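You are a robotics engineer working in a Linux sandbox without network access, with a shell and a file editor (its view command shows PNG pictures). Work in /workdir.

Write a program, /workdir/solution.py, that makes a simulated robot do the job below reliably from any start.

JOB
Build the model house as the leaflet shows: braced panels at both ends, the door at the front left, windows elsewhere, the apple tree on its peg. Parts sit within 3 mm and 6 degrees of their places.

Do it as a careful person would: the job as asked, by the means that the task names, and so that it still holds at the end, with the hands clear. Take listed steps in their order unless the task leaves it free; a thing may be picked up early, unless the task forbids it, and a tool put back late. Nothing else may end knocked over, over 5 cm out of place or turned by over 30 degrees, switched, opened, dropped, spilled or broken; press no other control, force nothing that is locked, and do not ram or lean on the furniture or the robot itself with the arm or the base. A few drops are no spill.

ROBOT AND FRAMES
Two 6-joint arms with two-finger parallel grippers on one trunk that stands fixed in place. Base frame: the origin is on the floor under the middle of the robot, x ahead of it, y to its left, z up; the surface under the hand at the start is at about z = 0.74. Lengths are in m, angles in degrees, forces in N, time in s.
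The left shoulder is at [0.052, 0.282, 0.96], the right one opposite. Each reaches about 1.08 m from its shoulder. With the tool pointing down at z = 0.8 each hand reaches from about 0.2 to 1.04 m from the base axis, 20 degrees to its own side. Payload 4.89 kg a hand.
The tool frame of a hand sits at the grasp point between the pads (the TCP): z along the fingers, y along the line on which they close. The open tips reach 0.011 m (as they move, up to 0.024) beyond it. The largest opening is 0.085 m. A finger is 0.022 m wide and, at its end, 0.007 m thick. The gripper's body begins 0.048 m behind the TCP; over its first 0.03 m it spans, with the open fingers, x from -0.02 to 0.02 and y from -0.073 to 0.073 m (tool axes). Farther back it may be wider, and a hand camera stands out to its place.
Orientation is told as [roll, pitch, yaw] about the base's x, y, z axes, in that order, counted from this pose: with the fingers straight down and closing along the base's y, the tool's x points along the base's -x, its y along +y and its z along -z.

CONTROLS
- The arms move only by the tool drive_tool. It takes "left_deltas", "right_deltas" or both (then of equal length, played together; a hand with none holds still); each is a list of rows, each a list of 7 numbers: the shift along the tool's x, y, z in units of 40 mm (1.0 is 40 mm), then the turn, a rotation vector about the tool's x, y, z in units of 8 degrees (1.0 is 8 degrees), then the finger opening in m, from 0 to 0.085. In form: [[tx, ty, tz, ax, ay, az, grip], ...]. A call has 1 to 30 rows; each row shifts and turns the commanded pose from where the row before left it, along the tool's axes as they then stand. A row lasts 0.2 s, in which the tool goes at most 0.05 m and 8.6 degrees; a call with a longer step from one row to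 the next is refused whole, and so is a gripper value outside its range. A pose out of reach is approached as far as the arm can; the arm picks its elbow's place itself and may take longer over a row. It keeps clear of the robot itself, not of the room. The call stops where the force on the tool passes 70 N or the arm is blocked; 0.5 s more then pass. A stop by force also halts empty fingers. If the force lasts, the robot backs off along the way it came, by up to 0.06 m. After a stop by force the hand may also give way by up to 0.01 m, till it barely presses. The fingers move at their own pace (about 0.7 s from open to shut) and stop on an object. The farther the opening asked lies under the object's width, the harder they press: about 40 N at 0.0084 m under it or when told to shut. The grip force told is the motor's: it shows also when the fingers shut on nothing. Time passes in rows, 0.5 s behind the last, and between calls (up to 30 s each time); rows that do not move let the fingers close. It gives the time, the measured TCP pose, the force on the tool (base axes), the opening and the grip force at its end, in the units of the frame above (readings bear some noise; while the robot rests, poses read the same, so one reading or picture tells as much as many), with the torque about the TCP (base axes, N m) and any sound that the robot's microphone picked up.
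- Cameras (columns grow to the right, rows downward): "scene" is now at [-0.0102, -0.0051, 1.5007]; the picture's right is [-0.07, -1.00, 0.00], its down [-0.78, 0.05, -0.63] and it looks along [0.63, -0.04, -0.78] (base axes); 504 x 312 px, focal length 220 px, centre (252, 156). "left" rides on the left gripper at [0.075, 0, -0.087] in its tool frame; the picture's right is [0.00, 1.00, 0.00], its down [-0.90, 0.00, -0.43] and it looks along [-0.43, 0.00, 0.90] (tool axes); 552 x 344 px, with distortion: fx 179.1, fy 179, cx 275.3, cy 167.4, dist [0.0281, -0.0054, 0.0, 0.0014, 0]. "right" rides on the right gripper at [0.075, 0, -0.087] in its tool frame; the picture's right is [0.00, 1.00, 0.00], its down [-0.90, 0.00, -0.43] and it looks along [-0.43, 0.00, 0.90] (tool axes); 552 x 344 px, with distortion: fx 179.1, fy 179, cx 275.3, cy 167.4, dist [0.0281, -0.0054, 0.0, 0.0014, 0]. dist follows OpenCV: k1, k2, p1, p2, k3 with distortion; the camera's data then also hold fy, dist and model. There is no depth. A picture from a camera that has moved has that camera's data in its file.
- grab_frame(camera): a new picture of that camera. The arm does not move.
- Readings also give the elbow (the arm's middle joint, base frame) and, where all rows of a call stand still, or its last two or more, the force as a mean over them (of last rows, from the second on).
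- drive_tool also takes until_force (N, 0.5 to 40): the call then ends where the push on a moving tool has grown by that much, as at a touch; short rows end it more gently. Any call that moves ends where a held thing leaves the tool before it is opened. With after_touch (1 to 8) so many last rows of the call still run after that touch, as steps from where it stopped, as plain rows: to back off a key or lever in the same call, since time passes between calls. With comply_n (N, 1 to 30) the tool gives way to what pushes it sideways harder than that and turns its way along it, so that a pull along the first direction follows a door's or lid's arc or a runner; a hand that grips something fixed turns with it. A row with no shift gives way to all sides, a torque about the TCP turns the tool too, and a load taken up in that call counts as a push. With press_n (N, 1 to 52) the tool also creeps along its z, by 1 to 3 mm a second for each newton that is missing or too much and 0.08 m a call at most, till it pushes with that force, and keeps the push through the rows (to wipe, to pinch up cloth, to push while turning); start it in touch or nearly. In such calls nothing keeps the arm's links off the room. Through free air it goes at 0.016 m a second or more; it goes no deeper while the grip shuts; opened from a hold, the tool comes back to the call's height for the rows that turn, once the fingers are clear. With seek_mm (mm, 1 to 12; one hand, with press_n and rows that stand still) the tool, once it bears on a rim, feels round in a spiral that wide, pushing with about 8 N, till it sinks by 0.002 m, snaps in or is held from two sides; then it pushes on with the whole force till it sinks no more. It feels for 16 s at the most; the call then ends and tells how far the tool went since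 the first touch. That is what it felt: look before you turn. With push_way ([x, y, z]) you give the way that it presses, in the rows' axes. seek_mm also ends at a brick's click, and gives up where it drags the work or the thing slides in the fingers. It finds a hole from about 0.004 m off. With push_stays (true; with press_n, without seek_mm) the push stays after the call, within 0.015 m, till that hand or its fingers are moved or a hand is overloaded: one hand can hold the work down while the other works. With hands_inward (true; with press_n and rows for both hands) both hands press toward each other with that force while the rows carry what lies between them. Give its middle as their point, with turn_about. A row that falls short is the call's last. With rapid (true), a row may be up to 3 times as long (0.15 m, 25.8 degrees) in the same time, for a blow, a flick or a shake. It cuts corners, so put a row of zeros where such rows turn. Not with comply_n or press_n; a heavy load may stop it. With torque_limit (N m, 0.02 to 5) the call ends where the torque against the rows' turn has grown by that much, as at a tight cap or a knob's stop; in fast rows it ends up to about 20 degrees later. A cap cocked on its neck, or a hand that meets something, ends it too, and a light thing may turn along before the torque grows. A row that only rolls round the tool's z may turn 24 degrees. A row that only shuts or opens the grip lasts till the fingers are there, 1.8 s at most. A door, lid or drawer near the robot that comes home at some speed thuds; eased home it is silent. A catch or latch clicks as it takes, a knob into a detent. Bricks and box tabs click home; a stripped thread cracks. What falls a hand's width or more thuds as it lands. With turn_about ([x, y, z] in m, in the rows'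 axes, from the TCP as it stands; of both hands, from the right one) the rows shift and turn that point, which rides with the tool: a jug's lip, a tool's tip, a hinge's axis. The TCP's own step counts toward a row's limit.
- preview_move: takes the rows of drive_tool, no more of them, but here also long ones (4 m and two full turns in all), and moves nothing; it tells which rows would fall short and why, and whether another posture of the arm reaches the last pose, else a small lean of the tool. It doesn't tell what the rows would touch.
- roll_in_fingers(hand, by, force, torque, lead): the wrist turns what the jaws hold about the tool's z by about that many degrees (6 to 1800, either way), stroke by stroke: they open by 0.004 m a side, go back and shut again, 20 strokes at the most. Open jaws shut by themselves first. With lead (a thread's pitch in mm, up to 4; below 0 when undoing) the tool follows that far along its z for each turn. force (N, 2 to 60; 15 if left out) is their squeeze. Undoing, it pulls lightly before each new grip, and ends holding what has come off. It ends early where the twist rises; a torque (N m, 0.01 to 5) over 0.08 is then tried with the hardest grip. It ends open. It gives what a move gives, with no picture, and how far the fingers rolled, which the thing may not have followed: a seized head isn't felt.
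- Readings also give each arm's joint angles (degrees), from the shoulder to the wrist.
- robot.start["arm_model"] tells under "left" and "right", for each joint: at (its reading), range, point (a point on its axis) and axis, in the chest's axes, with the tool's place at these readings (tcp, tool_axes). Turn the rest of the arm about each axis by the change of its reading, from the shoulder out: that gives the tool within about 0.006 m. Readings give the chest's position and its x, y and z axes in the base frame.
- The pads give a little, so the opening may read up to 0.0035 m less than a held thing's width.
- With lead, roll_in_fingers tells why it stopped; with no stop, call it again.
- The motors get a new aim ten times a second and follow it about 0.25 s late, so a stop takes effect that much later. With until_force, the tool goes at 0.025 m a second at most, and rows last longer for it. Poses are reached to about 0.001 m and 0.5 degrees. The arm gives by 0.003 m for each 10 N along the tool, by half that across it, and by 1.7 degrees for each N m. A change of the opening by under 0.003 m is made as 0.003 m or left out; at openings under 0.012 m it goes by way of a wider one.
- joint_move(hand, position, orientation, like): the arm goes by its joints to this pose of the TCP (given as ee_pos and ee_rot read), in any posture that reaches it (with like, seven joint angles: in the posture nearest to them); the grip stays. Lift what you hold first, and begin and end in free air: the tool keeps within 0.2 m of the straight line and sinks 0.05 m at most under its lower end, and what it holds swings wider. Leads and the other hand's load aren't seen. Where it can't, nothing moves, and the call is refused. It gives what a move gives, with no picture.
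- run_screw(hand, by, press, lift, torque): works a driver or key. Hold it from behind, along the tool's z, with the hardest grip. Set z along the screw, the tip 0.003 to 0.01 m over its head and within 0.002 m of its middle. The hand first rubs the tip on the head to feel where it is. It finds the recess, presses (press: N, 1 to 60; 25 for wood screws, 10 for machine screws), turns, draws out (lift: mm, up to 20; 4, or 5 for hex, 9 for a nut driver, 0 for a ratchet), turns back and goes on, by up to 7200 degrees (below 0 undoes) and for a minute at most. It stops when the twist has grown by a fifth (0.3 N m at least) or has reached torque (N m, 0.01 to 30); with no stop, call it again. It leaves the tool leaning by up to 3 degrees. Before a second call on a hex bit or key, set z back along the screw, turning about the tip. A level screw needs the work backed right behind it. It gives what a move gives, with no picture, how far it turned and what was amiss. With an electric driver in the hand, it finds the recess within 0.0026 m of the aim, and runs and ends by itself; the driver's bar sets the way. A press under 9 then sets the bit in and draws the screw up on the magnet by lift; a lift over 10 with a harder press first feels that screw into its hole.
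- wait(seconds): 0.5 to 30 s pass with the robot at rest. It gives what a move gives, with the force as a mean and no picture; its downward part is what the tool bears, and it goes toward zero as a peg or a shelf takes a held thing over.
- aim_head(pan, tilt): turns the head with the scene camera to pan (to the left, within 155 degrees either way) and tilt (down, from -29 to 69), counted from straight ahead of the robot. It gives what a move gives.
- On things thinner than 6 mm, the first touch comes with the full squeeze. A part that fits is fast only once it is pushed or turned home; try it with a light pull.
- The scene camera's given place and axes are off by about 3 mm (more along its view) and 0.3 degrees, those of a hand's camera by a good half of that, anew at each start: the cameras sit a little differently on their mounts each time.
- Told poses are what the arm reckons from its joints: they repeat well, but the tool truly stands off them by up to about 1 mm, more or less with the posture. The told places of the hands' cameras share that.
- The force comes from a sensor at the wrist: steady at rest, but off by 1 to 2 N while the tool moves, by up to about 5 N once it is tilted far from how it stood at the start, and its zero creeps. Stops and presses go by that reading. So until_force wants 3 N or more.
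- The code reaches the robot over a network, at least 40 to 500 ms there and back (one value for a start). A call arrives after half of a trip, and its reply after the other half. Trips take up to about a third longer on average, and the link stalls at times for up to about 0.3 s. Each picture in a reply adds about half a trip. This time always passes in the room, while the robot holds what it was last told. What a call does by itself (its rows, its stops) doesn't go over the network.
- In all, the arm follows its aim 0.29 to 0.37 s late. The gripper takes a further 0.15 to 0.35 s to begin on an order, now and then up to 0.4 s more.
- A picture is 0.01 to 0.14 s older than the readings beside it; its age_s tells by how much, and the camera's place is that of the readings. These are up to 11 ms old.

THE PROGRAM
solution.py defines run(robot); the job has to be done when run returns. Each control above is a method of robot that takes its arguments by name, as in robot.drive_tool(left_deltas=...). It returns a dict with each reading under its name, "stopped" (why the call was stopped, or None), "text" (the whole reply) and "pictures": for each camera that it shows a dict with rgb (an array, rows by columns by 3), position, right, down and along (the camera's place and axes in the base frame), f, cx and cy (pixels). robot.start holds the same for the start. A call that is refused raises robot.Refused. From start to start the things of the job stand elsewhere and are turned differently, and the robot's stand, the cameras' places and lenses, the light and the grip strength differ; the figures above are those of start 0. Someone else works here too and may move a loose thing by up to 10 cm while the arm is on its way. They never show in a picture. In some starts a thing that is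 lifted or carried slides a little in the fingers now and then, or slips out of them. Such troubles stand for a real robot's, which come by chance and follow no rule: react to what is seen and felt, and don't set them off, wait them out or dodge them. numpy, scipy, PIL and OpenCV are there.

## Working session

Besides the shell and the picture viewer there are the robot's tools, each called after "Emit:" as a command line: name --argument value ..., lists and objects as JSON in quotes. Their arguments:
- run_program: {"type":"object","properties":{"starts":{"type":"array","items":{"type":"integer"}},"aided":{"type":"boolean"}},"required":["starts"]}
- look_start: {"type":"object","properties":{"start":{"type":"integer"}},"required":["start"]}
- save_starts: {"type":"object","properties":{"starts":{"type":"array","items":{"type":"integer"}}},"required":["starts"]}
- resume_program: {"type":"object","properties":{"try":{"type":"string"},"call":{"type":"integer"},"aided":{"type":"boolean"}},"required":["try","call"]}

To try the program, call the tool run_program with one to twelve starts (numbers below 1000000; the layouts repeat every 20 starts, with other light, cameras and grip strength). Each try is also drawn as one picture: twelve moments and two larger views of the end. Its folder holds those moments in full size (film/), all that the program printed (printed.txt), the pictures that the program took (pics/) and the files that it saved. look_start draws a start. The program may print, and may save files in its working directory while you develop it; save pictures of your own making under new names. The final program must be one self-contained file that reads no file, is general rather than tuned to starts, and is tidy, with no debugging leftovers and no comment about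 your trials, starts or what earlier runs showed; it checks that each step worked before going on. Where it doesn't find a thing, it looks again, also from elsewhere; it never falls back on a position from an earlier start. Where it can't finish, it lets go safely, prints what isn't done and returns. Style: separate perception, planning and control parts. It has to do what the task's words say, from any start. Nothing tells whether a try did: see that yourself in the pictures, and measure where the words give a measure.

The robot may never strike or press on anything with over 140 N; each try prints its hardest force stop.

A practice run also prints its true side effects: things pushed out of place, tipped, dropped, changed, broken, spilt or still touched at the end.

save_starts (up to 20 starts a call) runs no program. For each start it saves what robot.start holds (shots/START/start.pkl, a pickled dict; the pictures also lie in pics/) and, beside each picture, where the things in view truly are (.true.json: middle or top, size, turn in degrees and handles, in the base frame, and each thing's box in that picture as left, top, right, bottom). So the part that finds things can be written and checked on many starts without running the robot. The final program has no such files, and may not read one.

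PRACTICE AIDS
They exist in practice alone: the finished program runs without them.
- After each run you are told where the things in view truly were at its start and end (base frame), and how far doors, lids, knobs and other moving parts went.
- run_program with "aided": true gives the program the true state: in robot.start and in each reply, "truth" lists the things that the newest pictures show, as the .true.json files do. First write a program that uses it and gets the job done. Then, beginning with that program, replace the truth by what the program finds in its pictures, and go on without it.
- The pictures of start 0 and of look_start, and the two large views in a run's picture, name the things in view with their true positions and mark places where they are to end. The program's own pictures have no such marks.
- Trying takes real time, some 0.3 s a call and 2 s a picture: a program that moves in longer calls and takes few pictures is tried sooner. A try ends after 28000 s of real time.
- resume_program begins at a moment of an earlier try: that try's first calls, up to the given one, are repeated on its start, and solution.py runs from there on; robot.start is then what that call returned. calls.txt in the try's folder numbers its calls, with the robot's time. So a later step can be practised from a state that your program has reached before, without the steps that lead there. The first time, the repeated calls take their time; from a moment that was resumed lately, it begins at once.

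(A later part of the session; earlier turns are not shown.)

```bash
cd /workdir && cat src/b_kit.py src/b2_colours.py
```

```text
# =============================================================================
# The kit and the robot's hand
# =============================================================================

TABLE_Z = 0.74
(TABLE, TIMBER, PLASTER, WOOD, THATCH, GREEN, STONE, SLATE, BRICK, BLUE, PURPLE,
 BLACK, PAPER, UNKNOWN) = range(14)

COLUMNS, ROWS = (-76, 0, 76), (-38, 38)
RACK_COLUMNS, RACK_ROWS, RACK_FLOOR = (-45, 45), (-50, 0, 50), 6
TREE_PEG = (128, -52.2)


def base_shape():
    peg = lathe([(3.2, 15), (3.2, 26.5), (1.8, 29)], WOOD, TREE_PEG)
    plinth = slotted((191.7, 115.8), (15, 28.2), COLUMNS, ROWS, (23, 23), STONE)
    return Shape([box((-114.8, 150), 160, (0, 15), SLATE), peg] + plinth)


def rack_shape():
    top = slotted((179.5, 131.6), (RACK_FLOOR, 14.5), RACK_COLUMNS, RACK_ROWS, (65, 15), WOOD)
    return Shape([box(179.5, 131.6, (0, RACK_FLOOR), WOOD)] + top)


def leaflet_shape():
    return Shape([prism((-210, 210), [(-95, 0), (95, 0), (0, 280)], PAPER)], spacing=0.015)


def post_shape():
    sides = (-10.9, -3.25), (3.25, 10.9)
    ribs = [box(x, y, (12, 78), TIMBER) for x in sides for y in sides]
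    pin = lathe([(3.6, 78), (3.6, 82), (2, 85)], WOOD)
    return Shape([box(21.8, 21.8, (0, 12), TIMBER), box(12, 12, (12, 78), TIMBER), pin] + ribs)


def panel_shape(pattern):
    tongues = [box(x, 4.5, (0, 64), WOOD) for x in ((-30.2, -26), (26, 30.2))]
    beams = [box(51.6, 14, z, TIMBER) for z in ((0.2, 4), (60, 63.8))]
    return Shape([box(52, 10.5, (0, 64), PLASTER)] + tongues, beams + pattern)


def braced_shape():
    corners = [(-24.5, 3), (-19.5, 3), (24.5, 61), (19.5, 61)]
    return panel_shape([Solid([(s * x, y, z) for x, z in corners for y in (-7, 7)], TIMBER) for s in (-1, 1)])


def window_shape():
    studs = [box(around(x, 4), 14, (4, 20), TIMBER) for x in (-12, 12)]
    return panel_shape(studs + [box(51.6, 14, (20, 24), TIMBER), box(48, 14, (24, 52), GREEN),
                                box(22, 14, (24, 52), SLATE)])


def door_shape():
    return panel_shape([box(39, 14, (0.2, 54.5), TIMBER), box(30, 14, (0.2, 50), BLUE)])


def loft_shape():
    rims = []
    for side in (-75.7, 75.7):
        rims += [box(around(side + x, 4.6), 109.5, (6.5, 11.4), TIMBER) for x in (-10, 10)]
        rims += [box(around(side, 15.4), around(y, 5), (6.5, 11.4), TIMBER) for y in (-52.25, 52.25)]
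    return Shape([box(179.4, 109.5, (0, 6.5), TIMBER), box(59, 15.8, (6.5, 23.6), WOOD)] + rims)


def gable_shape():
    studs = [box(16, around(y, 3.6), (0.2, 56 - abs(y)), TIMBER) for y in (-32, -16, 0, 16, 32)]
    outline = [(-48.9, 0), (48.9, 0), (48.9, 10.7), (0, 59.6), (-48.9, 10.7)]
    return Shape([prism((-6.25, 6.25), outline, PLASTER)], studs + [box(16, 92, (9, 12.6), TIMBER)])


def roof_shape():
    slopes = [prism((-102.2, 102.2), [(s * 73.8, 0), (s * 67, 0), (0, 67), (0, 73.8)], THATCH) for s in (-1, 1)]
    pegs = [box(around(x, 6.6), 6.6, (83.3, 92.7), WOOD) for x in (-77.8, 77.8)]
    pegs += [lathe([(2.8, 83.3), (2.8, 90.3)], WOOD, (x, 0)) for x in (-32.2, 32.2)]
    return Shape(slopes + [box(204.4, 17.8, (64, 83.3), THATCH)] + pegs)


def ridge_shape():
    flowers = [ball((x, 0, 20.4), 4.4, PURPLE) for x in (-46.6, -17.9, -6, 6, 17.9, 46.6)]
    return Shape([box(109, 16.2, (0, 11.8), GREEN)] + flowers, spacing=0.003)


def chimney_shape():
    pot = lathe([(5, 33.3), (5, 40.3)], BRICK)
    return Shape([box(21.9, 21.9, (0, 30), BRICK), box(24.4, 24.4, (30, 33.3), STONE), pot], spacing=0.003)


def tree_shape():
    stem = [lathe([(14, 0), (14, 3)], TIMBER, sides=18), lathe([(7.9, 3), (7.9, 34)], TIMBER)]
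    return Shape(stem + [ball((0, 0, 48.5), 21, GREEN, 17.5, 9, 18), ball((0, 0, 56), 18.5, GREEN, 16, 9, 18)])


class Kind:
    """A sort of thing. It looks the same in so many turns about its upright axis (folds).

    Each jaw is a way to pinch it: the closing direction, the width, and points to aim at.
    """

    def __init__(self, name, shape, folds, jaws=()):
        self.name, self.shape, self.folds = name, shape, folds
        self.jaws = [(unit(np.array(way, float)), width * MM, np.array(aims, float) * MM)
                     for way, width, aims in jaws]


X, Y, Z = np.eye(3)
POST_AIMS = [(0, 0, z) for z in (52, 64, 38, 22)]
PANEL_JAWS = [(Y, 12, [(0, 0, 46), (0, 0, 18), (-14, 0, 32), (14, 0, 32)]),
              (X, 60.6, [(0, 0, z) for z in (48, 32, 16)]),
              (Z, 64, [(x, 0, 32) for x in (-12, 0, 12)])]

BASE = Kind("base", base_shape(), 1)
RACK = Kind("rack", rack_shape(), 2)
LEAFLET = Kind("leaflet", leaflet_shape(), 2)
POST = Kind("post", post_shape(), 4, [(X, 22, POST_AIMS), (Y, 22, POST_AIMS)])
BRACED = Kind("braced panel", braced_shape(), 2, PANEL_JAWS)
WINDOW = Kind("window panel", window_shape(), 2, PANEL_JAWS)
DOOR = Kind("door panel", door_shape(), 2, PANEL_JAWS)
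LOFT = Kind("loft floor", loft_shape(), 2, [
    (Y, 16, [(0, 0, 19)]), (X, 59, [(0, 0, 19)]),
    (Z, 6.5, [(x, y, 3.2) for x in (-45, 0, 45) for y in (-42, 42)])])
GABLE = Kind("gable", gable_shape(), 2, [
    (X, 14, [(0, 0, 36), (0, -18, 24), (0, 18, 24), (0, 0, 14)]), (Z, 59.6, [(0, 0, 29.8)]),
    (Y + Z, 76.7, [(0, -21.8, 27.1)]), (Z - Y, 76.7, [(0, 21.8, 27.1)])])
ROOF = Kind("roof", roof_shape(), 2, [(Y, 18, [(x, 0, 77.2) for x in (0, -15, 15)])] + [
    (s * Y + Z, 5, [(0, s * 58, 12.4), (-88, s * 45, 25.4), (88, s * 45, 25.4)]) for s in (-1, 1)])
RIDGE = Kind("ridge strip", ridge_shape(), 2, [
    (Y, 16, [(x, 0, 8.6) for x in (0, -32, 32, -44, 44)]), (Z, 24.8, [(x, 0, 12.4) for x in (0, -12, 12)])])
CHIMNEY = Kind("chimney", chimney_shape(), 4, [(X, 24.4, [(0, 0, 26)]), (Y, 24.4, [(0, 0, 26)]),
                                               (Z, 40.3, [(0, 0, 20.1)])])
TREE = Kind("apple tree", tree_shape(), 12, [(turn(Z, a) @ X, 41.2, [(0, 0, 49)]) for a in range(0, 180, 30)])


class Seat:
    """A part's place in the base's frame, the seats that hold it, and how deep it slides into them."""

    def __init__(self, kind, x, y, z, entry, on=(), yaw=0):
        self.kind, self.entry, self.on = kind, entry * MM, list(on)
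        self.pose = upright(x * MM, y * MM, z * MM, yaw)


def leaflet_steps():
    """All seats in the leaflet's order. The front is the side of the tree's peg, toward -y."""
    left, middle, right = COLUMNS
    front, back = ROWS
    posts = {(x, y): Seat(POST, x, y, 15, 13) for y in (back, front) for x in COLUMNS}
    walls = [Seat(BRACED, x, 0, 28.2, 65, [posts[x, front], posts[x, back]], yaw=90) for x in (left, right)]
    for kind, x, y in ((WINDOW, left, back), (WINDOW, right, back), (WINDOW, right, front), (DOOR, left, front)):
        walls.append(Seat(kind, x / 2, y, 28.2, 65, [posts[x, y], posts[middle, y]]))
    loft = Seat(LOFT, 0, 0, 93, 7, posts.values())
    gables = [Seat(GABLE, x, 0, 99.5, 5, [loft]) for x in (-75.7, 75.7)]
    roof = Seat(ROOF, 0, 0, 92, 22, gables)
    top = [Seat(RIDGE, 0, 0, 175.3, 7, [roof])] + [Seat(CHIMNEY, x, 0, 175.3, 9.5, [roof]) for x in (-77.8, 77.8)]
    return [*posts.values(), *walls, loft, *gables, roof, *top, Seat(TREE, *TREE_PEG, 15, 15)]


SEATS = leaflet_steps()
SLOTS = [upright(x * MM, y * MM, RACK_FLOOR * MM) for x in RACK_COLUMNS for y in RACK_ROWS]


def finger_tip(opening):
    """How far the pads reach beyond the tool's point, in millimetres."""
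    return min(24.0, 11.0 + np.sqrt(57.15 ** 2 - (opening / MM / 2 - 5.2) ** 2) - 43.3)


@functools.cache
def hand_shape(opening):
    """The gripper up to the wrist, in the tool's frame."""
    half, tip = opening / MM / 2, finger_tip(opening)
    knuckle = 62 + 11 * opening / 0.085
    solids = [box(40, 75, (-80, -48), BLACK), lathe([(40, -78), (40, -200)], BLACK)]
    for s in (-1, 1):
        pad = [(half, tip), (half + 7, tip), (half + 8, tip - 38), (half, tip - 38)]
        link = [(half + 7, tip - 18), (half + 29, tip - 46), (half + 7, tip - 48)]
        inner = [(half + 2, tip - 38), (half + 16, tip - 46), (22, -85), (8, -78)]
        outer = [(half + 29, tip - 40), (half + 18, tip - 46), (knuckle, -78), (30, -100)]
        solids += [prism((-w, w), [(s * y, z) for y, z in outline], BLACK)
                   for w, outline in ((11, pad), (9, link), (20, inner), (12, outer))]
    return Shape(solids, spacing=0.006)


CAMERA_AT = np.array([0.075, 0.0, -0.087])
CAMERA_HOUSING = Shape([box((35, 97), 36, (-122, -74), BLACK)], spacing=0.006)


# Tones of each material: share, mean and spread of brightness and two hues (see colour_features).
COLOURS = {
    TABLE: [(0.09, (-0.22, -0.02, 0.01), (0.13, 0.02, 0.02)),
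            (0.50, (0.00, 0.00, 0.00), (0.09, 0.02, 0.02)),
            (0.41, (0.05, 0.00, 0.00), (0.09, 0.02, 0.02))],
    TIMBER: [(0.36, (-1.71, 0.67, -1.03), (0.26, 0.05, 0.21)),
             (0.33, (-1.16, 0.59, -0.75), (0.22, 0.03, 0.12)),
             (0.32, (-0.92, 0.52, -0.52), (0.21, 0.04, 0.09))],
    PLASTER: [(0.08, (-0.46, 0.30, -0.40), (0.30, 0.03, 0.06)),
              (0.32, (-0.18, 0.23, -0.30), (0.20, 0.03, 0.03)),
              (0.59, (0.26, 0.23, -0.27), (0.14, 0.03, 0.03))],
    WOOD: [(0.43, (-0.51, 0.39, -0.59), (0.17, 0.03, 0.08)),
           (0.57, (-0.14, 0.36, -0.47), (0.20, 0.03, 0.04))],
    THATCH: [(0.34, (-0.62, 0.35, -0.86), (0.14, 0.03, 0.11)),
             (0.66, (-0.30, 0.33, -0.66), (0.14, 0.03, 0.06))],
    GREEN: [(0.22, (-1.30, -0.58, -0.97), (0.23, 0.19, 0.21)),
            (0.54, (-0.84, -0.30, -0.90), (0.18, 0.11, 0.32)),
            (0.24, (-0.50, -0.26, -0.97), (0.14, 0.03, 0.08))],
    STONE: [(0.14, (-0.70, 0.22, -0.19), (0.36, 0.03, 0.04)),
            (0.86, (0.06, 0.21, -0.16), (0.14, 0.03, 0.03))],
    SLATE: [(0.20, (-1.68, -0.22, 0.03), (0.28, 0.12, 0.05)),
            (0.80, (-0.87, 0.04, -0.05), (0.21, 0.04, 0.03))],
    BRICK: [(0.59, (-1.12, 0.84, -0.72), (0.19, 0.04, 0.14)),
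            (0.41, (-0.84, 0.69, -0.44), (0.27, 0.09, 0.11))],
    BLUE: [(0.32, (-0.89, -0.13, 0.25), (0.31, 0.16, 0.09)),
           (0.68, (-1.00, -0.83, 0.41), (0.16, 0.20, 0.03))],
    PURPLE: [(1.00, (-0.58, 0.51, 0.71), (0.23, 0.13, 0.16))],
    BLACK: [(0.46, (-2.30, 0.02, -0.07), (0.37, 0.17, 0.14)),
            (0.54, (-1.71, 0.12, -0.08), (0.29, 0.06, 0.06))],
    PAPER: [(1.00, (0.26, 0.18, -0.15), (0.14, 0.03, 0.03))],
}
```

```bash
cd /workdir && cat src/c_perception.py src/c2_search.py
```

```text
# =============================================================================
# Perception
# =============================================================================

GAMMA = 1.9
DOUBT = 2.5
COLOUR_GRID = ((-3.0, 0.1, 40), (-1.1, 0.03, 100), (-2.1, 0.03, 110))


class Thing:
    """A shape at a pose in the base frame."""

    def __init__(self, shape, pose, kind=None):
        self.shape, self.pose, self.kind = shape, pose, kind

    def middle(self):
        return carry(self.pose, self.shape.middle)


class View:
    """One picture with its camera, and what the known things should look like in it."""

    _rays = {}

    def __init__(self, picture, mount, own):
        self.rgb = np.asarray(picture["rgb"], np.float32)
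        self.light = (self.rgb / 255) ** np.float32(GAMMA)
        self.size = np.array(self.rgb.shape[1::-1])
        self.focal = np.array([picture["f"], picture.get("fy", picture["f"])], float)
        self.centre = np.array([picture["cx"], picture["cy"]], float)
        self.lens = np.array(picture.get("dist", np.zeros(5)), float)
        axes = np.array([picture[key] for key in ("right", "down", "along")], float).T
        self.told = frame(Rotation.from_matrix(axes).as_matrix(), picture["position"])
        self.pose = self.told @ mount
        self.own = own
        self.likeness = colour_likeness(self.rgb)
        self.best = self.likeness.max(-1)
        self.depth = self.label = self._bar = None

    def pixels(self, points):
        """Pixels of points that are given in the camera's frame."""
        depth = np.maximum(points[..., 2], 0.002)
        x, y = np.clip(points[..., 0] / depth, -2, 2), np.clip(points[..., 1] / depth, -2, 2)
        k1, k2, p1, p2, k3 = self.lens
        r = x * x + y * y
        gain = 1 + r * (k1 + r * (k2 + r * k3))
        bent = (x * gain + 2 * p1 * x * y + p2 * (r + 2 * x * x), y * gain + 2 * p2 * x * y + p1 * (r + 2 * y * y))
        return np.stack(bent, -1) * self.focal + self.centre

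    def project(self, points):
        return self.pixels(carry(inverse(self.pose), points))

    def rays(self):
        """The ray of every pixel in the camera's frame, of unit depth."""
        key = (*self.size, *self.focal, *self.centre, *self.lens)
        if key not in View._rays:
            grid = np.dstack(np.meshgrid(*map(np.arange, self.size))).astype(float)
            rays = np.dstack([(grid - self.centre) / self.focal, np.ones(grid.shape[:2])])
            for _ in range(8):
                rays[..., :2] += (grid - self.pixels(rays)) / self.focal
            View._rays[key] = rays.astype(np.float32)
        return View._rays[key]

    def inside(self, pixels, margin=0):
        return np.all((pixels >= margin) & (pixels <= self.size - 1 - margin), axis=-1)

    def cells(self, pixels):
        """Row and column of the nearest pixels, for indexing."""
        index = np.clip(np.rint(pixels).astype(int), 0, self.size - 1)
        return index[..., 1], index[..., 0]

    def sample(self, pixels):
        return cv2.remap(self.light, pixels.astype(np.float32), None, cv2.INTER_CUBIC,
                         borderMode=cv2.BORDER_REPLICATE)

    def expect(self, things):
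        """Draws the depth and material that the given things and the robot itself should show."""
        self.depth = np.full(self.rgb.shape[:2], 3, np.float32)
        self.label = np.full(self.rgb.shape[:2], UNKNOWN, np.uint8)
        for thing in list(things) + self.own:
            self.draw(thing)
        return self

    def draw(self, thing):
        self._bar = None
        placed = inverse(self.pose) @ thing.pose
        origin, back = inverse(placed)[:3, 3], placed[:3, :3].astype(np.float32)
        for solid in thing.shape.solids:
            corners = carry(placed, solid.points)
            if corners[:, 2].max() < 0.01:
                continue
            pixels = self.pixels(corners)
            margin = 3 + 0.05 * np.ptp(pixels, axis=0).max()
            low = np.maximum(pixels.min(0) - margin, 0).astype(int)
            high = np.minimum(pixels.max(0) + margin + 1, self.size).astype(int)
            if np.any(high <= low):
                continue
            window = np.s_[low[1]:high[1], low[0]:high[0]]
            local = self.rays()[window] @ back
            way = solid.hit(origin, local)
            nearer = way < self.depth[window]
            self.depth[window][nearer] = way[nearer]
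            self.label[window][nearer] = thing.shape.painted(
                origin + local[nearer] * way[nearer, None], solid.material)

    def bar(self):
        """The likeness that a material must beat at each pixel to count as something new there."""
        if self._bar is None:
            self._bar = self.best - DOUBT
            for shift in ((0, 0), (2, 0), (-2, 0), (0, 2), (0, -2)):
                label = np.roll(self.label, shift, (0, 1))
                known = np.take_along_axis(self.likeness, label[..., None], 2)[..., 0]
                self._bar = np.maximum(self._bar, np.where(label >= PAPER, self.best, known))
        return self._bar


def colour_features(rgb):
    """Brightness and two hues of each pixel, relative to the table top in the same picture."""
    logs = np.log(cv2.GaussianBlur(rgb, (0, 0), 0.6) + 8)
    red, green, blue = np.moveaxis(logs, -1, 0)
    features = np.dstack([(red + green + blue) / 3, red - green, blue - green])
    table = ((blue - red > 0.12) & (blue - red < 0.8) & (blue - green < 0.3) & (green > 4.3))[::3, ::3]
    if table.sum() < 200:
        return features - np.float32([5.05, -0.17, 0.11])
    return features - np.median(features[::3, ::3][table], axis=0)


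@functools.cache
def colour_table():
    """Log-likelihood of every material on a grid of colour features."""
    axes = [np.float32(low + step * np.arange(count)) for low, step, count in COLOUR_GRID]
    table = np.full([len(a) for a in axes] + [UNKNOWN + 1], -6, np.float32)
    for material, tones in COLOURS.items():
        density = np.exp(-6)
        for share, mean, spread in tones:
            far = sum(((a - m) / s) ** 2 for a, m, s in zip(np.ix_(*axes), mean, spread))
            density = density + 0.07 * share / np.prod(spread) * (1 + far / 6) ** -4.5
        table[..., material] = np.log(density)
    return table


def colour_likeness(rgb):
    """Log-likelihood of every pixel's colour under every material."""
    low, step, count = np.float32(COLOUR_GRID).T
    cells = np.clip((colour_features(rgb) - low) / step + 0.5, 0, count - 1).astype(int)
    return colour_table()[cells[..., 0], cells[..., 1], cells[..., 2]]


def trace_edges(view, shape, placed, reach):
    """Finds the shape's visible edges in the picture, near where the pose (camera frame) puts them.

    Gives the edge points, their normals and found places in the picture, and their weights;
    a weight of zero marks an edge that should show but doesn't.
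    """
    points, along, one, two = shape.outline
    eye = inverse(placed)[:3, 3]
    sight = unit(eye - points)
    facing_one, facing_two = np.sum(one * sight, 1), np.sum(two * sight, 1)
    front, back = np.maximum(facing_one, facing_two), np.minimum(facing_one, facing_two)
    sharp = np.sum(one * two, 1) < 0.5
    rise = (inverse(placed) @ inverse(view.pose))[:3, 2]
    shade = (one - two) @ rise
    rim = (front > 0) & (back <= 0)
    crease = sharp & (back > 0.2) & (np.abs(shade) > 0.6)
    in_camera = carry(placed, points)
    pixels = view.pixels(in_camera)
    keep = (rim | crease) & view.inside(pixels, reach + 4) & (in_camera[:, 2] > 0.02)
    keep &= np.abs(np.sum(along * sight, 1)) < 0.95
    keep[keep] = shape.hit(eye, points[keep] - eye, 0.1 * MM)[0] > 0.995
    points, along, one, two, sight, pixels, rim, shade, depth = (
        a[keep] for a in (points, along, one, two, sight, pixels, rim, shade, in_camera[:, 2]))
    if not len(points):
        return points, pixels, pixels, np.zeros(0)

    across = unit(np.cross(along, sight))
    outward = np.where(rim, np.sum(across * (one + two), 1), -np.sum(across * (one - two), 1) * shade)
    across *= np.sign(outward)[:, None] * (depth / view.focal[0])[:, None]
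    tangent = unit(view.pixels(carry(placed, points + MM * along)) - pixels)
    normal = tangent[:, ::-1] * (1, -1)
    normal *= np.sign(np.sum(normal * (view.pixels(carry(placed, points + across)) - pixels), 1))[:, None]

    materials, clear = [], np.ones(len(points), bool)
    for side in (-1.2, 1.2):
        way, own = shape.hit(eye, points + side * across - eye)
        cell = view.cells(pixels + side * normal)
        materials.append(np.where(way * depth < view.depth[cell] + MM, own, view.label[cell]))
        clear &= view.depth[view.cells(pixels + 2 * side * normal)] > depth - 0.006
    inner, outer = materials
    alike = inner == outer
    clear &= (view.depth[view.cells(pixels)] > depth - 0.002) & ~(alike & rim)
    points, pixels, normal, tangent, inner, outer, alike = (
        a[clear] for a in (points, pixels, normal, tangent, inner, outer, alike))
    if not len(points):
        return points, pixels, pixels, np.zeros(0)

    steps = np.arange(-reach - 2, reach + 2.1, 0.5)
    line = pixels[:, None] + steps[:, None] * normal[:, None]
    colours = sum(view.sample(line + s * tangent[:, None]) for s in (-0.6, 0.6)) / 2
    slope = colours[:, 2:] - colours[:, :-2]
    strength = np.linalg.norm(slope, axis=2)[:, 2:-2]
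    contrast = 116 * strength / (np.abs(colours.mean(2))[:, 3:-3] + 0.01) ** (1 - 1 / GAMMA)
    rows, columns = view.cells(line)
    likeness = view.likeness
    lead = likeness[rows, columns, inner[:, None]] - likeness[rows, columns, outer[:, None]]
    fits = np.clip((lead[:, :-6] - lead[:, 6:]) / 3, 0, 1)
    fits = np.where(alike[:, None], slope.sum(2)[:, 2:-2] < 0, fits)
    peak = (strength[:, 1:-1] >= strength[:, :-2]) & (strength[:, 1:-1] > strength[:, 2:])
    offsets = steps[4:-4]
    merit = peak * fits[:, 1:-1] * np.minimum(contrast[:, 1:-1], 40) * np.exp(-0.5 * (offsets / reach) ** 2)
    best, index = merit.argmax(1), np.arange(len(points))
    before, top, after = (strength[index, best + k] for k in range(3))
    found = offsets[best] + 0.25 * (before - after) / np.minimum(before - 2 * top + after, -1e-6)
    weight = np.clip((merit[index, best] - 3) / 20, 0, 1) * np.where(alike, 0.4, 1)
    return points, normal, pixels + found[:, None] * normal, weight


class Fit:
    """Outcome of matching a shape's edges: the values, their spread, and the share that matched."""

    def __init__(self, values, covariance, matched, count):
        self.values, self.covariance, self.matched, self.count = values, covariance, matched, count


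def match_edges(shape, views, place, spread, reaches=(4, 2.5, 1.5)):
    """Finds the values with which place(values), the shape's pose in each camera, fits the edges.

    spread is how far each value is expected to lie from zero.
    """
    spread = np.asarray(spread, float)
    scaled = np.zeros(len(spread))
    for reach in reaches:
        traces = [trace_edges(v, shape, p, reach) for v, p in zip(views, place(scaled * spread))]
        weight = np.concatenate([t[3] for t in traces])

        def misses(values):
            return np.concatenate([np.sum(normal * (view.pixels(carry(placed, points)) - found), 1)
                                   for view, placed, (points, normal, found, _)
                                   in zip(views, place(values * spread), traces)])

        miss = misses(scaled)
        slopes = np.array([(misses(scaled + 0.01 * e) - miss) / 0.01 for e in np.eye(len(spread))]).T
        step = np.zeros(len(spread))
        for scale in (0.6, 0.4, 0.3, 0.25, 0.25):
            trust = weight / (1 + ((miss + slopes @ step) / (scale * reach)) ** 2) ** 2 / 0.5 ** 2
            normal_matrix = slopes.T @ (trust[:, None] * slopes) + np.eye(len(spread))
            step = -np.linalg.solve(normal_matrix, slopes.T @ (trust * miss) + scaled)
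        scaled += step
    good = (weight > 0) & (np.abs(miss + slopes @ step) < 0.7)
    return Fit(scaled * spread, np.linalg.inv(normal_matrix) * np.outer(spread, spread),
               good.mean() if len(good) else 0.0, int(good.sum()))


def refine(shape, pose, views, spread, reaches=(4, 2.5, 1.5), axes=np.eye(3), pivot=None):
    """The pose that fits the pictures' edges; spread bounds shift and turn along the given axes."""
    pivot = carry(pose, shape.middle) if pivot is None else pivot
    cameras = [inverse(view.pose) for view in views]
    free = np.flatnonzero(spread)

    def moved(values):
        step = np.zeros(6)
        step[free] = values
        return nudged(pose, np.concatenate([axes @ step[:3], axes @ step[3:]]), pivot)

    def place(values):
        placed = moved(values)
        return [camera @ placed for camera in cameras]

    fit = match_edges(shape, views, place, np.asarray(spread)[free], reaches)
    return moved(fit.values), fit


def edge_share(shape, pose, views):
    """The share of the shape's visible edges that the pictures show right where the pose puts them."""
    hits = [np.zeros(0, bool)]
    for view in views:
        placed = inverse(view.pose) @ pose
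        points, normal, found, weight = trace_edges(view, shape, placed, 1.5)
        hits.append((weight > 0) & (np.abs(np.sum(normal * (view.pixels(carry(placed, points)) - found), 1)) < 0.8))
    hits = np.concatenate(hits)
    return (hits.sum() + 2) / (len(hits) + 4)


def judge(shape, poses, views, new=True, patches=120):
    """Weighs many poses of a shape by the colours at which they put its faces.

    Gives the evidence and the amount in sight, both in units of one full, clear sight of the
    shape. With new, colours that the known things explain anyway count for nothing.
    """
    points, normals, areas, materials = (column[:patches] for column in shape.skin)
    areas = np.float32(4 * areas / areas.sum())
    points, normals = np.float32(points), np.float32(normals)
    evidence = sight = 0
    for view in views:
        placed = np.float32(inverse(view.pose) @ poses)
        spots = carry(placed, points)
        facing = -np.sum(normals @ np.swapaxes(placed[..., :3, :3], -1, -2) * unit(spots), -1)
        pixels = view.pixels(spots)
        rows, columns = view.cells(pixels)
        shown = view.inside(pixels) & (spots[..., 2] > 0.02) & (spots[..., 2] < view.depth[rows, columns] + 0.006)
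        weights = areas * np.maximum(facing, 0) * shown
        bar = view.bar()[rows, columns] if new else view.best[rows, columns] - DOUBT
        gains = np.clip((view.likeness[rows, columns, materials] - bar) / DOUBT, -1, 1)
        evidence, sight = evidence + (weights * gains).sum(-1), sight + weights.sum(-1)
    return evidence, sight


def guesses(shape, rests, views, count, rng):
    """Random poses that put a face of the shape on an unexplained pixel of that face's colour."""
    points, normals, areas, materials = shape.skin
    marks = []
    for view in views:
        for material in np.unique(materials):
            gain = cv2.blur(np.clip(view.likeness[..., material] - view.bar(), -DOUBT, DOUBT), (3, 3))
            rows, columns = np.nonzero((gain > 0.5 * DOUBT) & (view.depth < 1.2))
            rays = view.rays()[rows, columns] * view.depth[rows, columns, None]
            marks.append(np.column_stack([carry(view.pose, rays), np.tile(view.pose[:3, 3], (len(rows), 1)),
                                          np.full(len(rows), material)]))
    marks = np.vstack(marks)
    poses = [np.zeros((0, 4, 4))]
    for material in np.unique(marks[:, 6]):
        own, fitting = np.flatnonzero(materials == material), marks[marks[:, 6] == material]
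        number = int(3 * count * areas[own].sum() / areas.sum())
        patch, mark = rng.choice(own, number), rng.choice(fitting, number)
        lying = frames(turns(np.outer(rng.uniform(-180, 180, number), UP)), 0) @ rng.choice(rests, number)
        spot = np.einsum("nij,nj->ni", lying[:, :3, :3], points[patch]) + lying[:, :3, 3]
        to_eye = unit(mark[:, 3:6] - mark[:, :3])
        lying[:, :3, 3] += mark[:, :3] + to_eye * spot[:, 2:] / np.maximum(to_eye[:, 2:], 0.2) - spot
        poses.append(lying[np.einsum("nij,nj,ni->n", lying[:, :3, :3], normals[patch], to_eye) > 0.2])
    return np.concatenate(poses)


def distinct(shape, poses, merits, count):
    """The best poses, leaving out those that lie close to a better one."""
    middles, chosen = carry(poses, shape.middle), []
    free = np.ones(len(poses), bool)
    while free.any() and len(chosen) < count:
        best = np.flatnonzero(free)[merits[free].argmax()]
        chosen.append(best)
        cosine = (np.sum(poses[:, :3, :3] * poses[best, :3, :3], axis=(1, 2)) - 1) / 2
        free &= (np.linalg.norm(middles - middles[best], axis=1) > 0.3 * shape.radius) | (cosine < 0.85)
    return poses[chosen]


def climb(shape, poses, merit, spread, rng, rounds=10, tries=20, axes=np.eye(3)):
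    """Improves each pose by ever smaller random steps; spread scales shift and turn along the axes."""
    index = np.arange(len(poses))
    for scale in np.geomspace(1, 0.12, rounds):
        steps = rng.normal(size=(len(poses), tries, 6)) * spread * scale
        steps[:, 0] = 0
        steps, start = steps.reshape(-1, 6), np.repeat(poses, tries, axis=0)
        rotations = turns(steps[:, 3:] @ axes.T) @ start[:, :3, :3]
        trials = frames(rotations, carry(start, shape.middle) + steps[:, :3] @ axes.T - rotations @ shape.middle)
        merits = merit(trials).reshape(len(poses), tries)
        poses = trials.reshape(len(poses), tries, 4, 4)[index, merits.argmax(1)]
    return poses, merits.max(1)


def find_table(views):
    """The table top: the rectangle around the largest patch of its colour."""
    grid = np.dstack(np.meshgrid(np.arange(0.1, 1.4, 0.01), np.arange(-1.1, 1.1, 0.01), TABLE_Z))
    votes = 0
    for view in views:
        spots = carry(inverse(view.expect([]).pose), grid)
        pixels = view.pixels(spots)
        cells = view.cells(pixels)
        shown = view.inside(pixels) & (spots[..., 2] > 0.1) & (view.depth[cells] > spots[..., 2])
        votes = votes + shown * np.where(view.likeness[..., TABLE][cells] > view.best[cells] - 1, 1.0, -0.7)
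    patch = cv2.morphologyEx(np.uint8(votes > 0), cv2.MORPH_OPEN, np.ones((5, 5), np.uint8))
    count, labels, stats, _ = cv2.connectedComponentsWithStats(patch)
    if count < 2:
        return None
    largest = labels == 1 + stats[1:, cv2.CC_STAT_AREA].argmax()
    (x, y), (length, width), yaw = cv2.minAreaRect(np.float32(grid[largest][:, :2] / MM))
    return Thing(Shape([box(length + 10, width + 10, (-30, 0), TABLE)]), upright(x * MM, y * MM, TABLE_Z, yaw))


def within(table, points):
    """How far points lie inside the table's edge."""
    return np.min(table.shape.high[:2] - np.abs(carry(inverse(table.pose), points)[..., :2]), axis=-1)


def find_standing(kind, shape, views, table, rng):
    """The likeliest pose for a thing that stands upright on the table."""
    def merit(poses):
        return np.where(within(table, poses[:, :3, 3]) > 0, judge(shape, poses, views)[0], -np.inf)

    poses = guesses(shape, np.eye(4)[None], views, 1500, rng)
    if not len(poses):
        return None
    poses[:, 2, 3] = TABLE_Z
    step = 0.004 + 0.1 * shape.radius
    poses, merits = climb(shape, distinct(shape, poses, merit(poses), 14), merit, [step, step, 0, 0, 0, 18], rng)
    pose = poses[merits.argmax()]
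    if kind.folds == 1:
        ends = np.array([pose, pose @ upright(yaw=180)])
        poses, merits = climb(shape, ends, merit, [step, step, 0, 0, 0, 5], rng)
        pose = poses[merits.argmax()]
    if kind is LEAFLET:
        return pose
    return refine(shape, pose, views, [0.004, 0.004, 0, 0, 0, 10 * (kind is not TREE)], (3, 2, 1.5))[0]


def quality(shape, pose, views):
    """One figure for how well colours and edges together bear out a pose."""
    evidence, sight = judge(shape, pose, views, patches=1500)
    return evidence + 0.7 * sight * (edge_share(shape, pose, views) - 0.5)


def find_fallen(kind, views, table, relief, rng):
    """The likeliest pose for a part that may lie or lean anywhere, any way up."""
    shape = kind.shape
    hull = np.vstack([shape.corners[::1 + len(shape.corners) // 60], shape.skin[0][:60]])

    def merit(poses):
        evidence, sight = judge(shape, poses, views)
        unrest = np.clip(np.abs(relief.clearance(carry(poses, hull))) / MM - 2, 0, 15)
        return np.where(within(table, poses[:, :3, 3]) > -0.03, evidence - 0.02 * unrest * sight, -np.inf)

    flat = guesses(shape, shape.rests, views, 2500, rng)
    if not len(flat):
        return None
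    slanted = flat.copy()
    slanted[:, :3, :3] = turns(rng.normal(0, 25, (len(flat), 3))) @ flat[:, :3, :3]
    slanted[:, :3, 3] += carry(flat, shape.middle) - carry(slanted, shape.middle)
    slanted[:, 2, 3] -= relief.clearance(carry(slanted, hull))
    step = 0.003 + 0.08 * shape.radius
    flat = climb(shape, distinct(shape, flat, merit(flat), 16), merit, [step, step, 0, 0, 0, 18], rng)[0]
    poses = np.concatenate([flat, distinct(shape, slanted, merit(slanted), 16)])
    poses, merits = climb(shape, poses, merit, [step, step, step, 12, 12, 12], rng, rounds=14)

    best = distinct(shape, poses, merits, 2)
    variants = [frame(pose[:3, :3] @ way, carry(pose, shape.middle) - pose[:3, :3] @ way @ shape.middle)
                for pose in best for way in Rotation.create_group("O").as_matrix()]
    poses, merits = climb(shape, np.array(variants), merit, [step, step, step, 10, 10, 10], rng, rounds=12)
    poses = [refine(shape, pose, views, [0.003] * 3 + [6] * 3, (3, 2, 1.5))[0]
             for pose in distinct(shape, poses, merits, 8)]
    return max(poses, key=lambda pose: quality(shape, pose, views))


def resting(shape, pose):
    """The pose set exactly on the table, if it is close to one of the shape's rests; else None."""
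    rest = max(shape.rests, key=lambda r: r[2, :3] @ pose[2, :3])
    rotation = swing(pose[:3, :3] @ rest[2, :3], UP) @ pose[:3, :3]
    middle = carry(pose, shape.middle)
    level = frame(rotation, [*(middle - rotation @ shape.middle)[:2], TABLE_Z + rest[2, 3]])
    rise = carry(pose, shape.corners)[:, 2] - carry(level, shape.corners)[:, 2]
    return level if np.abs(rise).max() < 0.003 else None


def find_held(shape, pose, view, tool):
    """The pose of a part in the fingers, which may have slid down and swung between the pads."""
    axes, pads = tool[:3, :3], carry(tool, [0, 0, 0.008])
    steady = refine(shape, pose, [view], [0.4 * MM, 0.25 * MM, 0.4 * MM, 0.2, 0.4, 0.2], (2, 1.5), axes, pads)[0]
    down = unit(-UP + axes[:, 1] * axes[2, 1])
    slid = np.array([nudged(pose, np.concatenate([way * MM * down, angle * axes[:, 1]]), pads)
                     for way in np.arange(-3, 24, 1.5) for angle in np.arange(-15, 16, 2.5)])
    merits = judge(shape, slid, [view], patches=400)[0]
    loose = [refine(shape, slid[i], [view], [MM, 0.25 * MM, 2 * MM, 0.2, 2, 0.2], (3, 2, 1.5), axes, pads)[0]
             for i in np.argsort(-merits)[[0, 4]]]
    poses = [steady] + loose
    return poses[np.argmax([quality(shape, p, [view]) + 0.06 * (p is steady) for p in poses])]


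def find_mount(shape, pose, views):
    """How a hand's camera sits on its mount, from pictures of one standing thing; and that thing's pose."""
    def both(values):
        return (nudged(np.eye(4), values[:6], np.zeros(3)),
                nudged(pose, np.array([values[6], values[7], 0, 0, 0, values[8]]), pose[:3, 3]))

    def place(values):
        mount, placed = both(values)
        return [inverse(view.told @ mount) @ placed for view in views]

    fit = match_edges(shape, views, place, [0.002] * 3 + [0.2] * 3 + [0.004, 0.004, 2], (5, 4, 3, 2, 1.5))
    return *both(fit.values), fit
```

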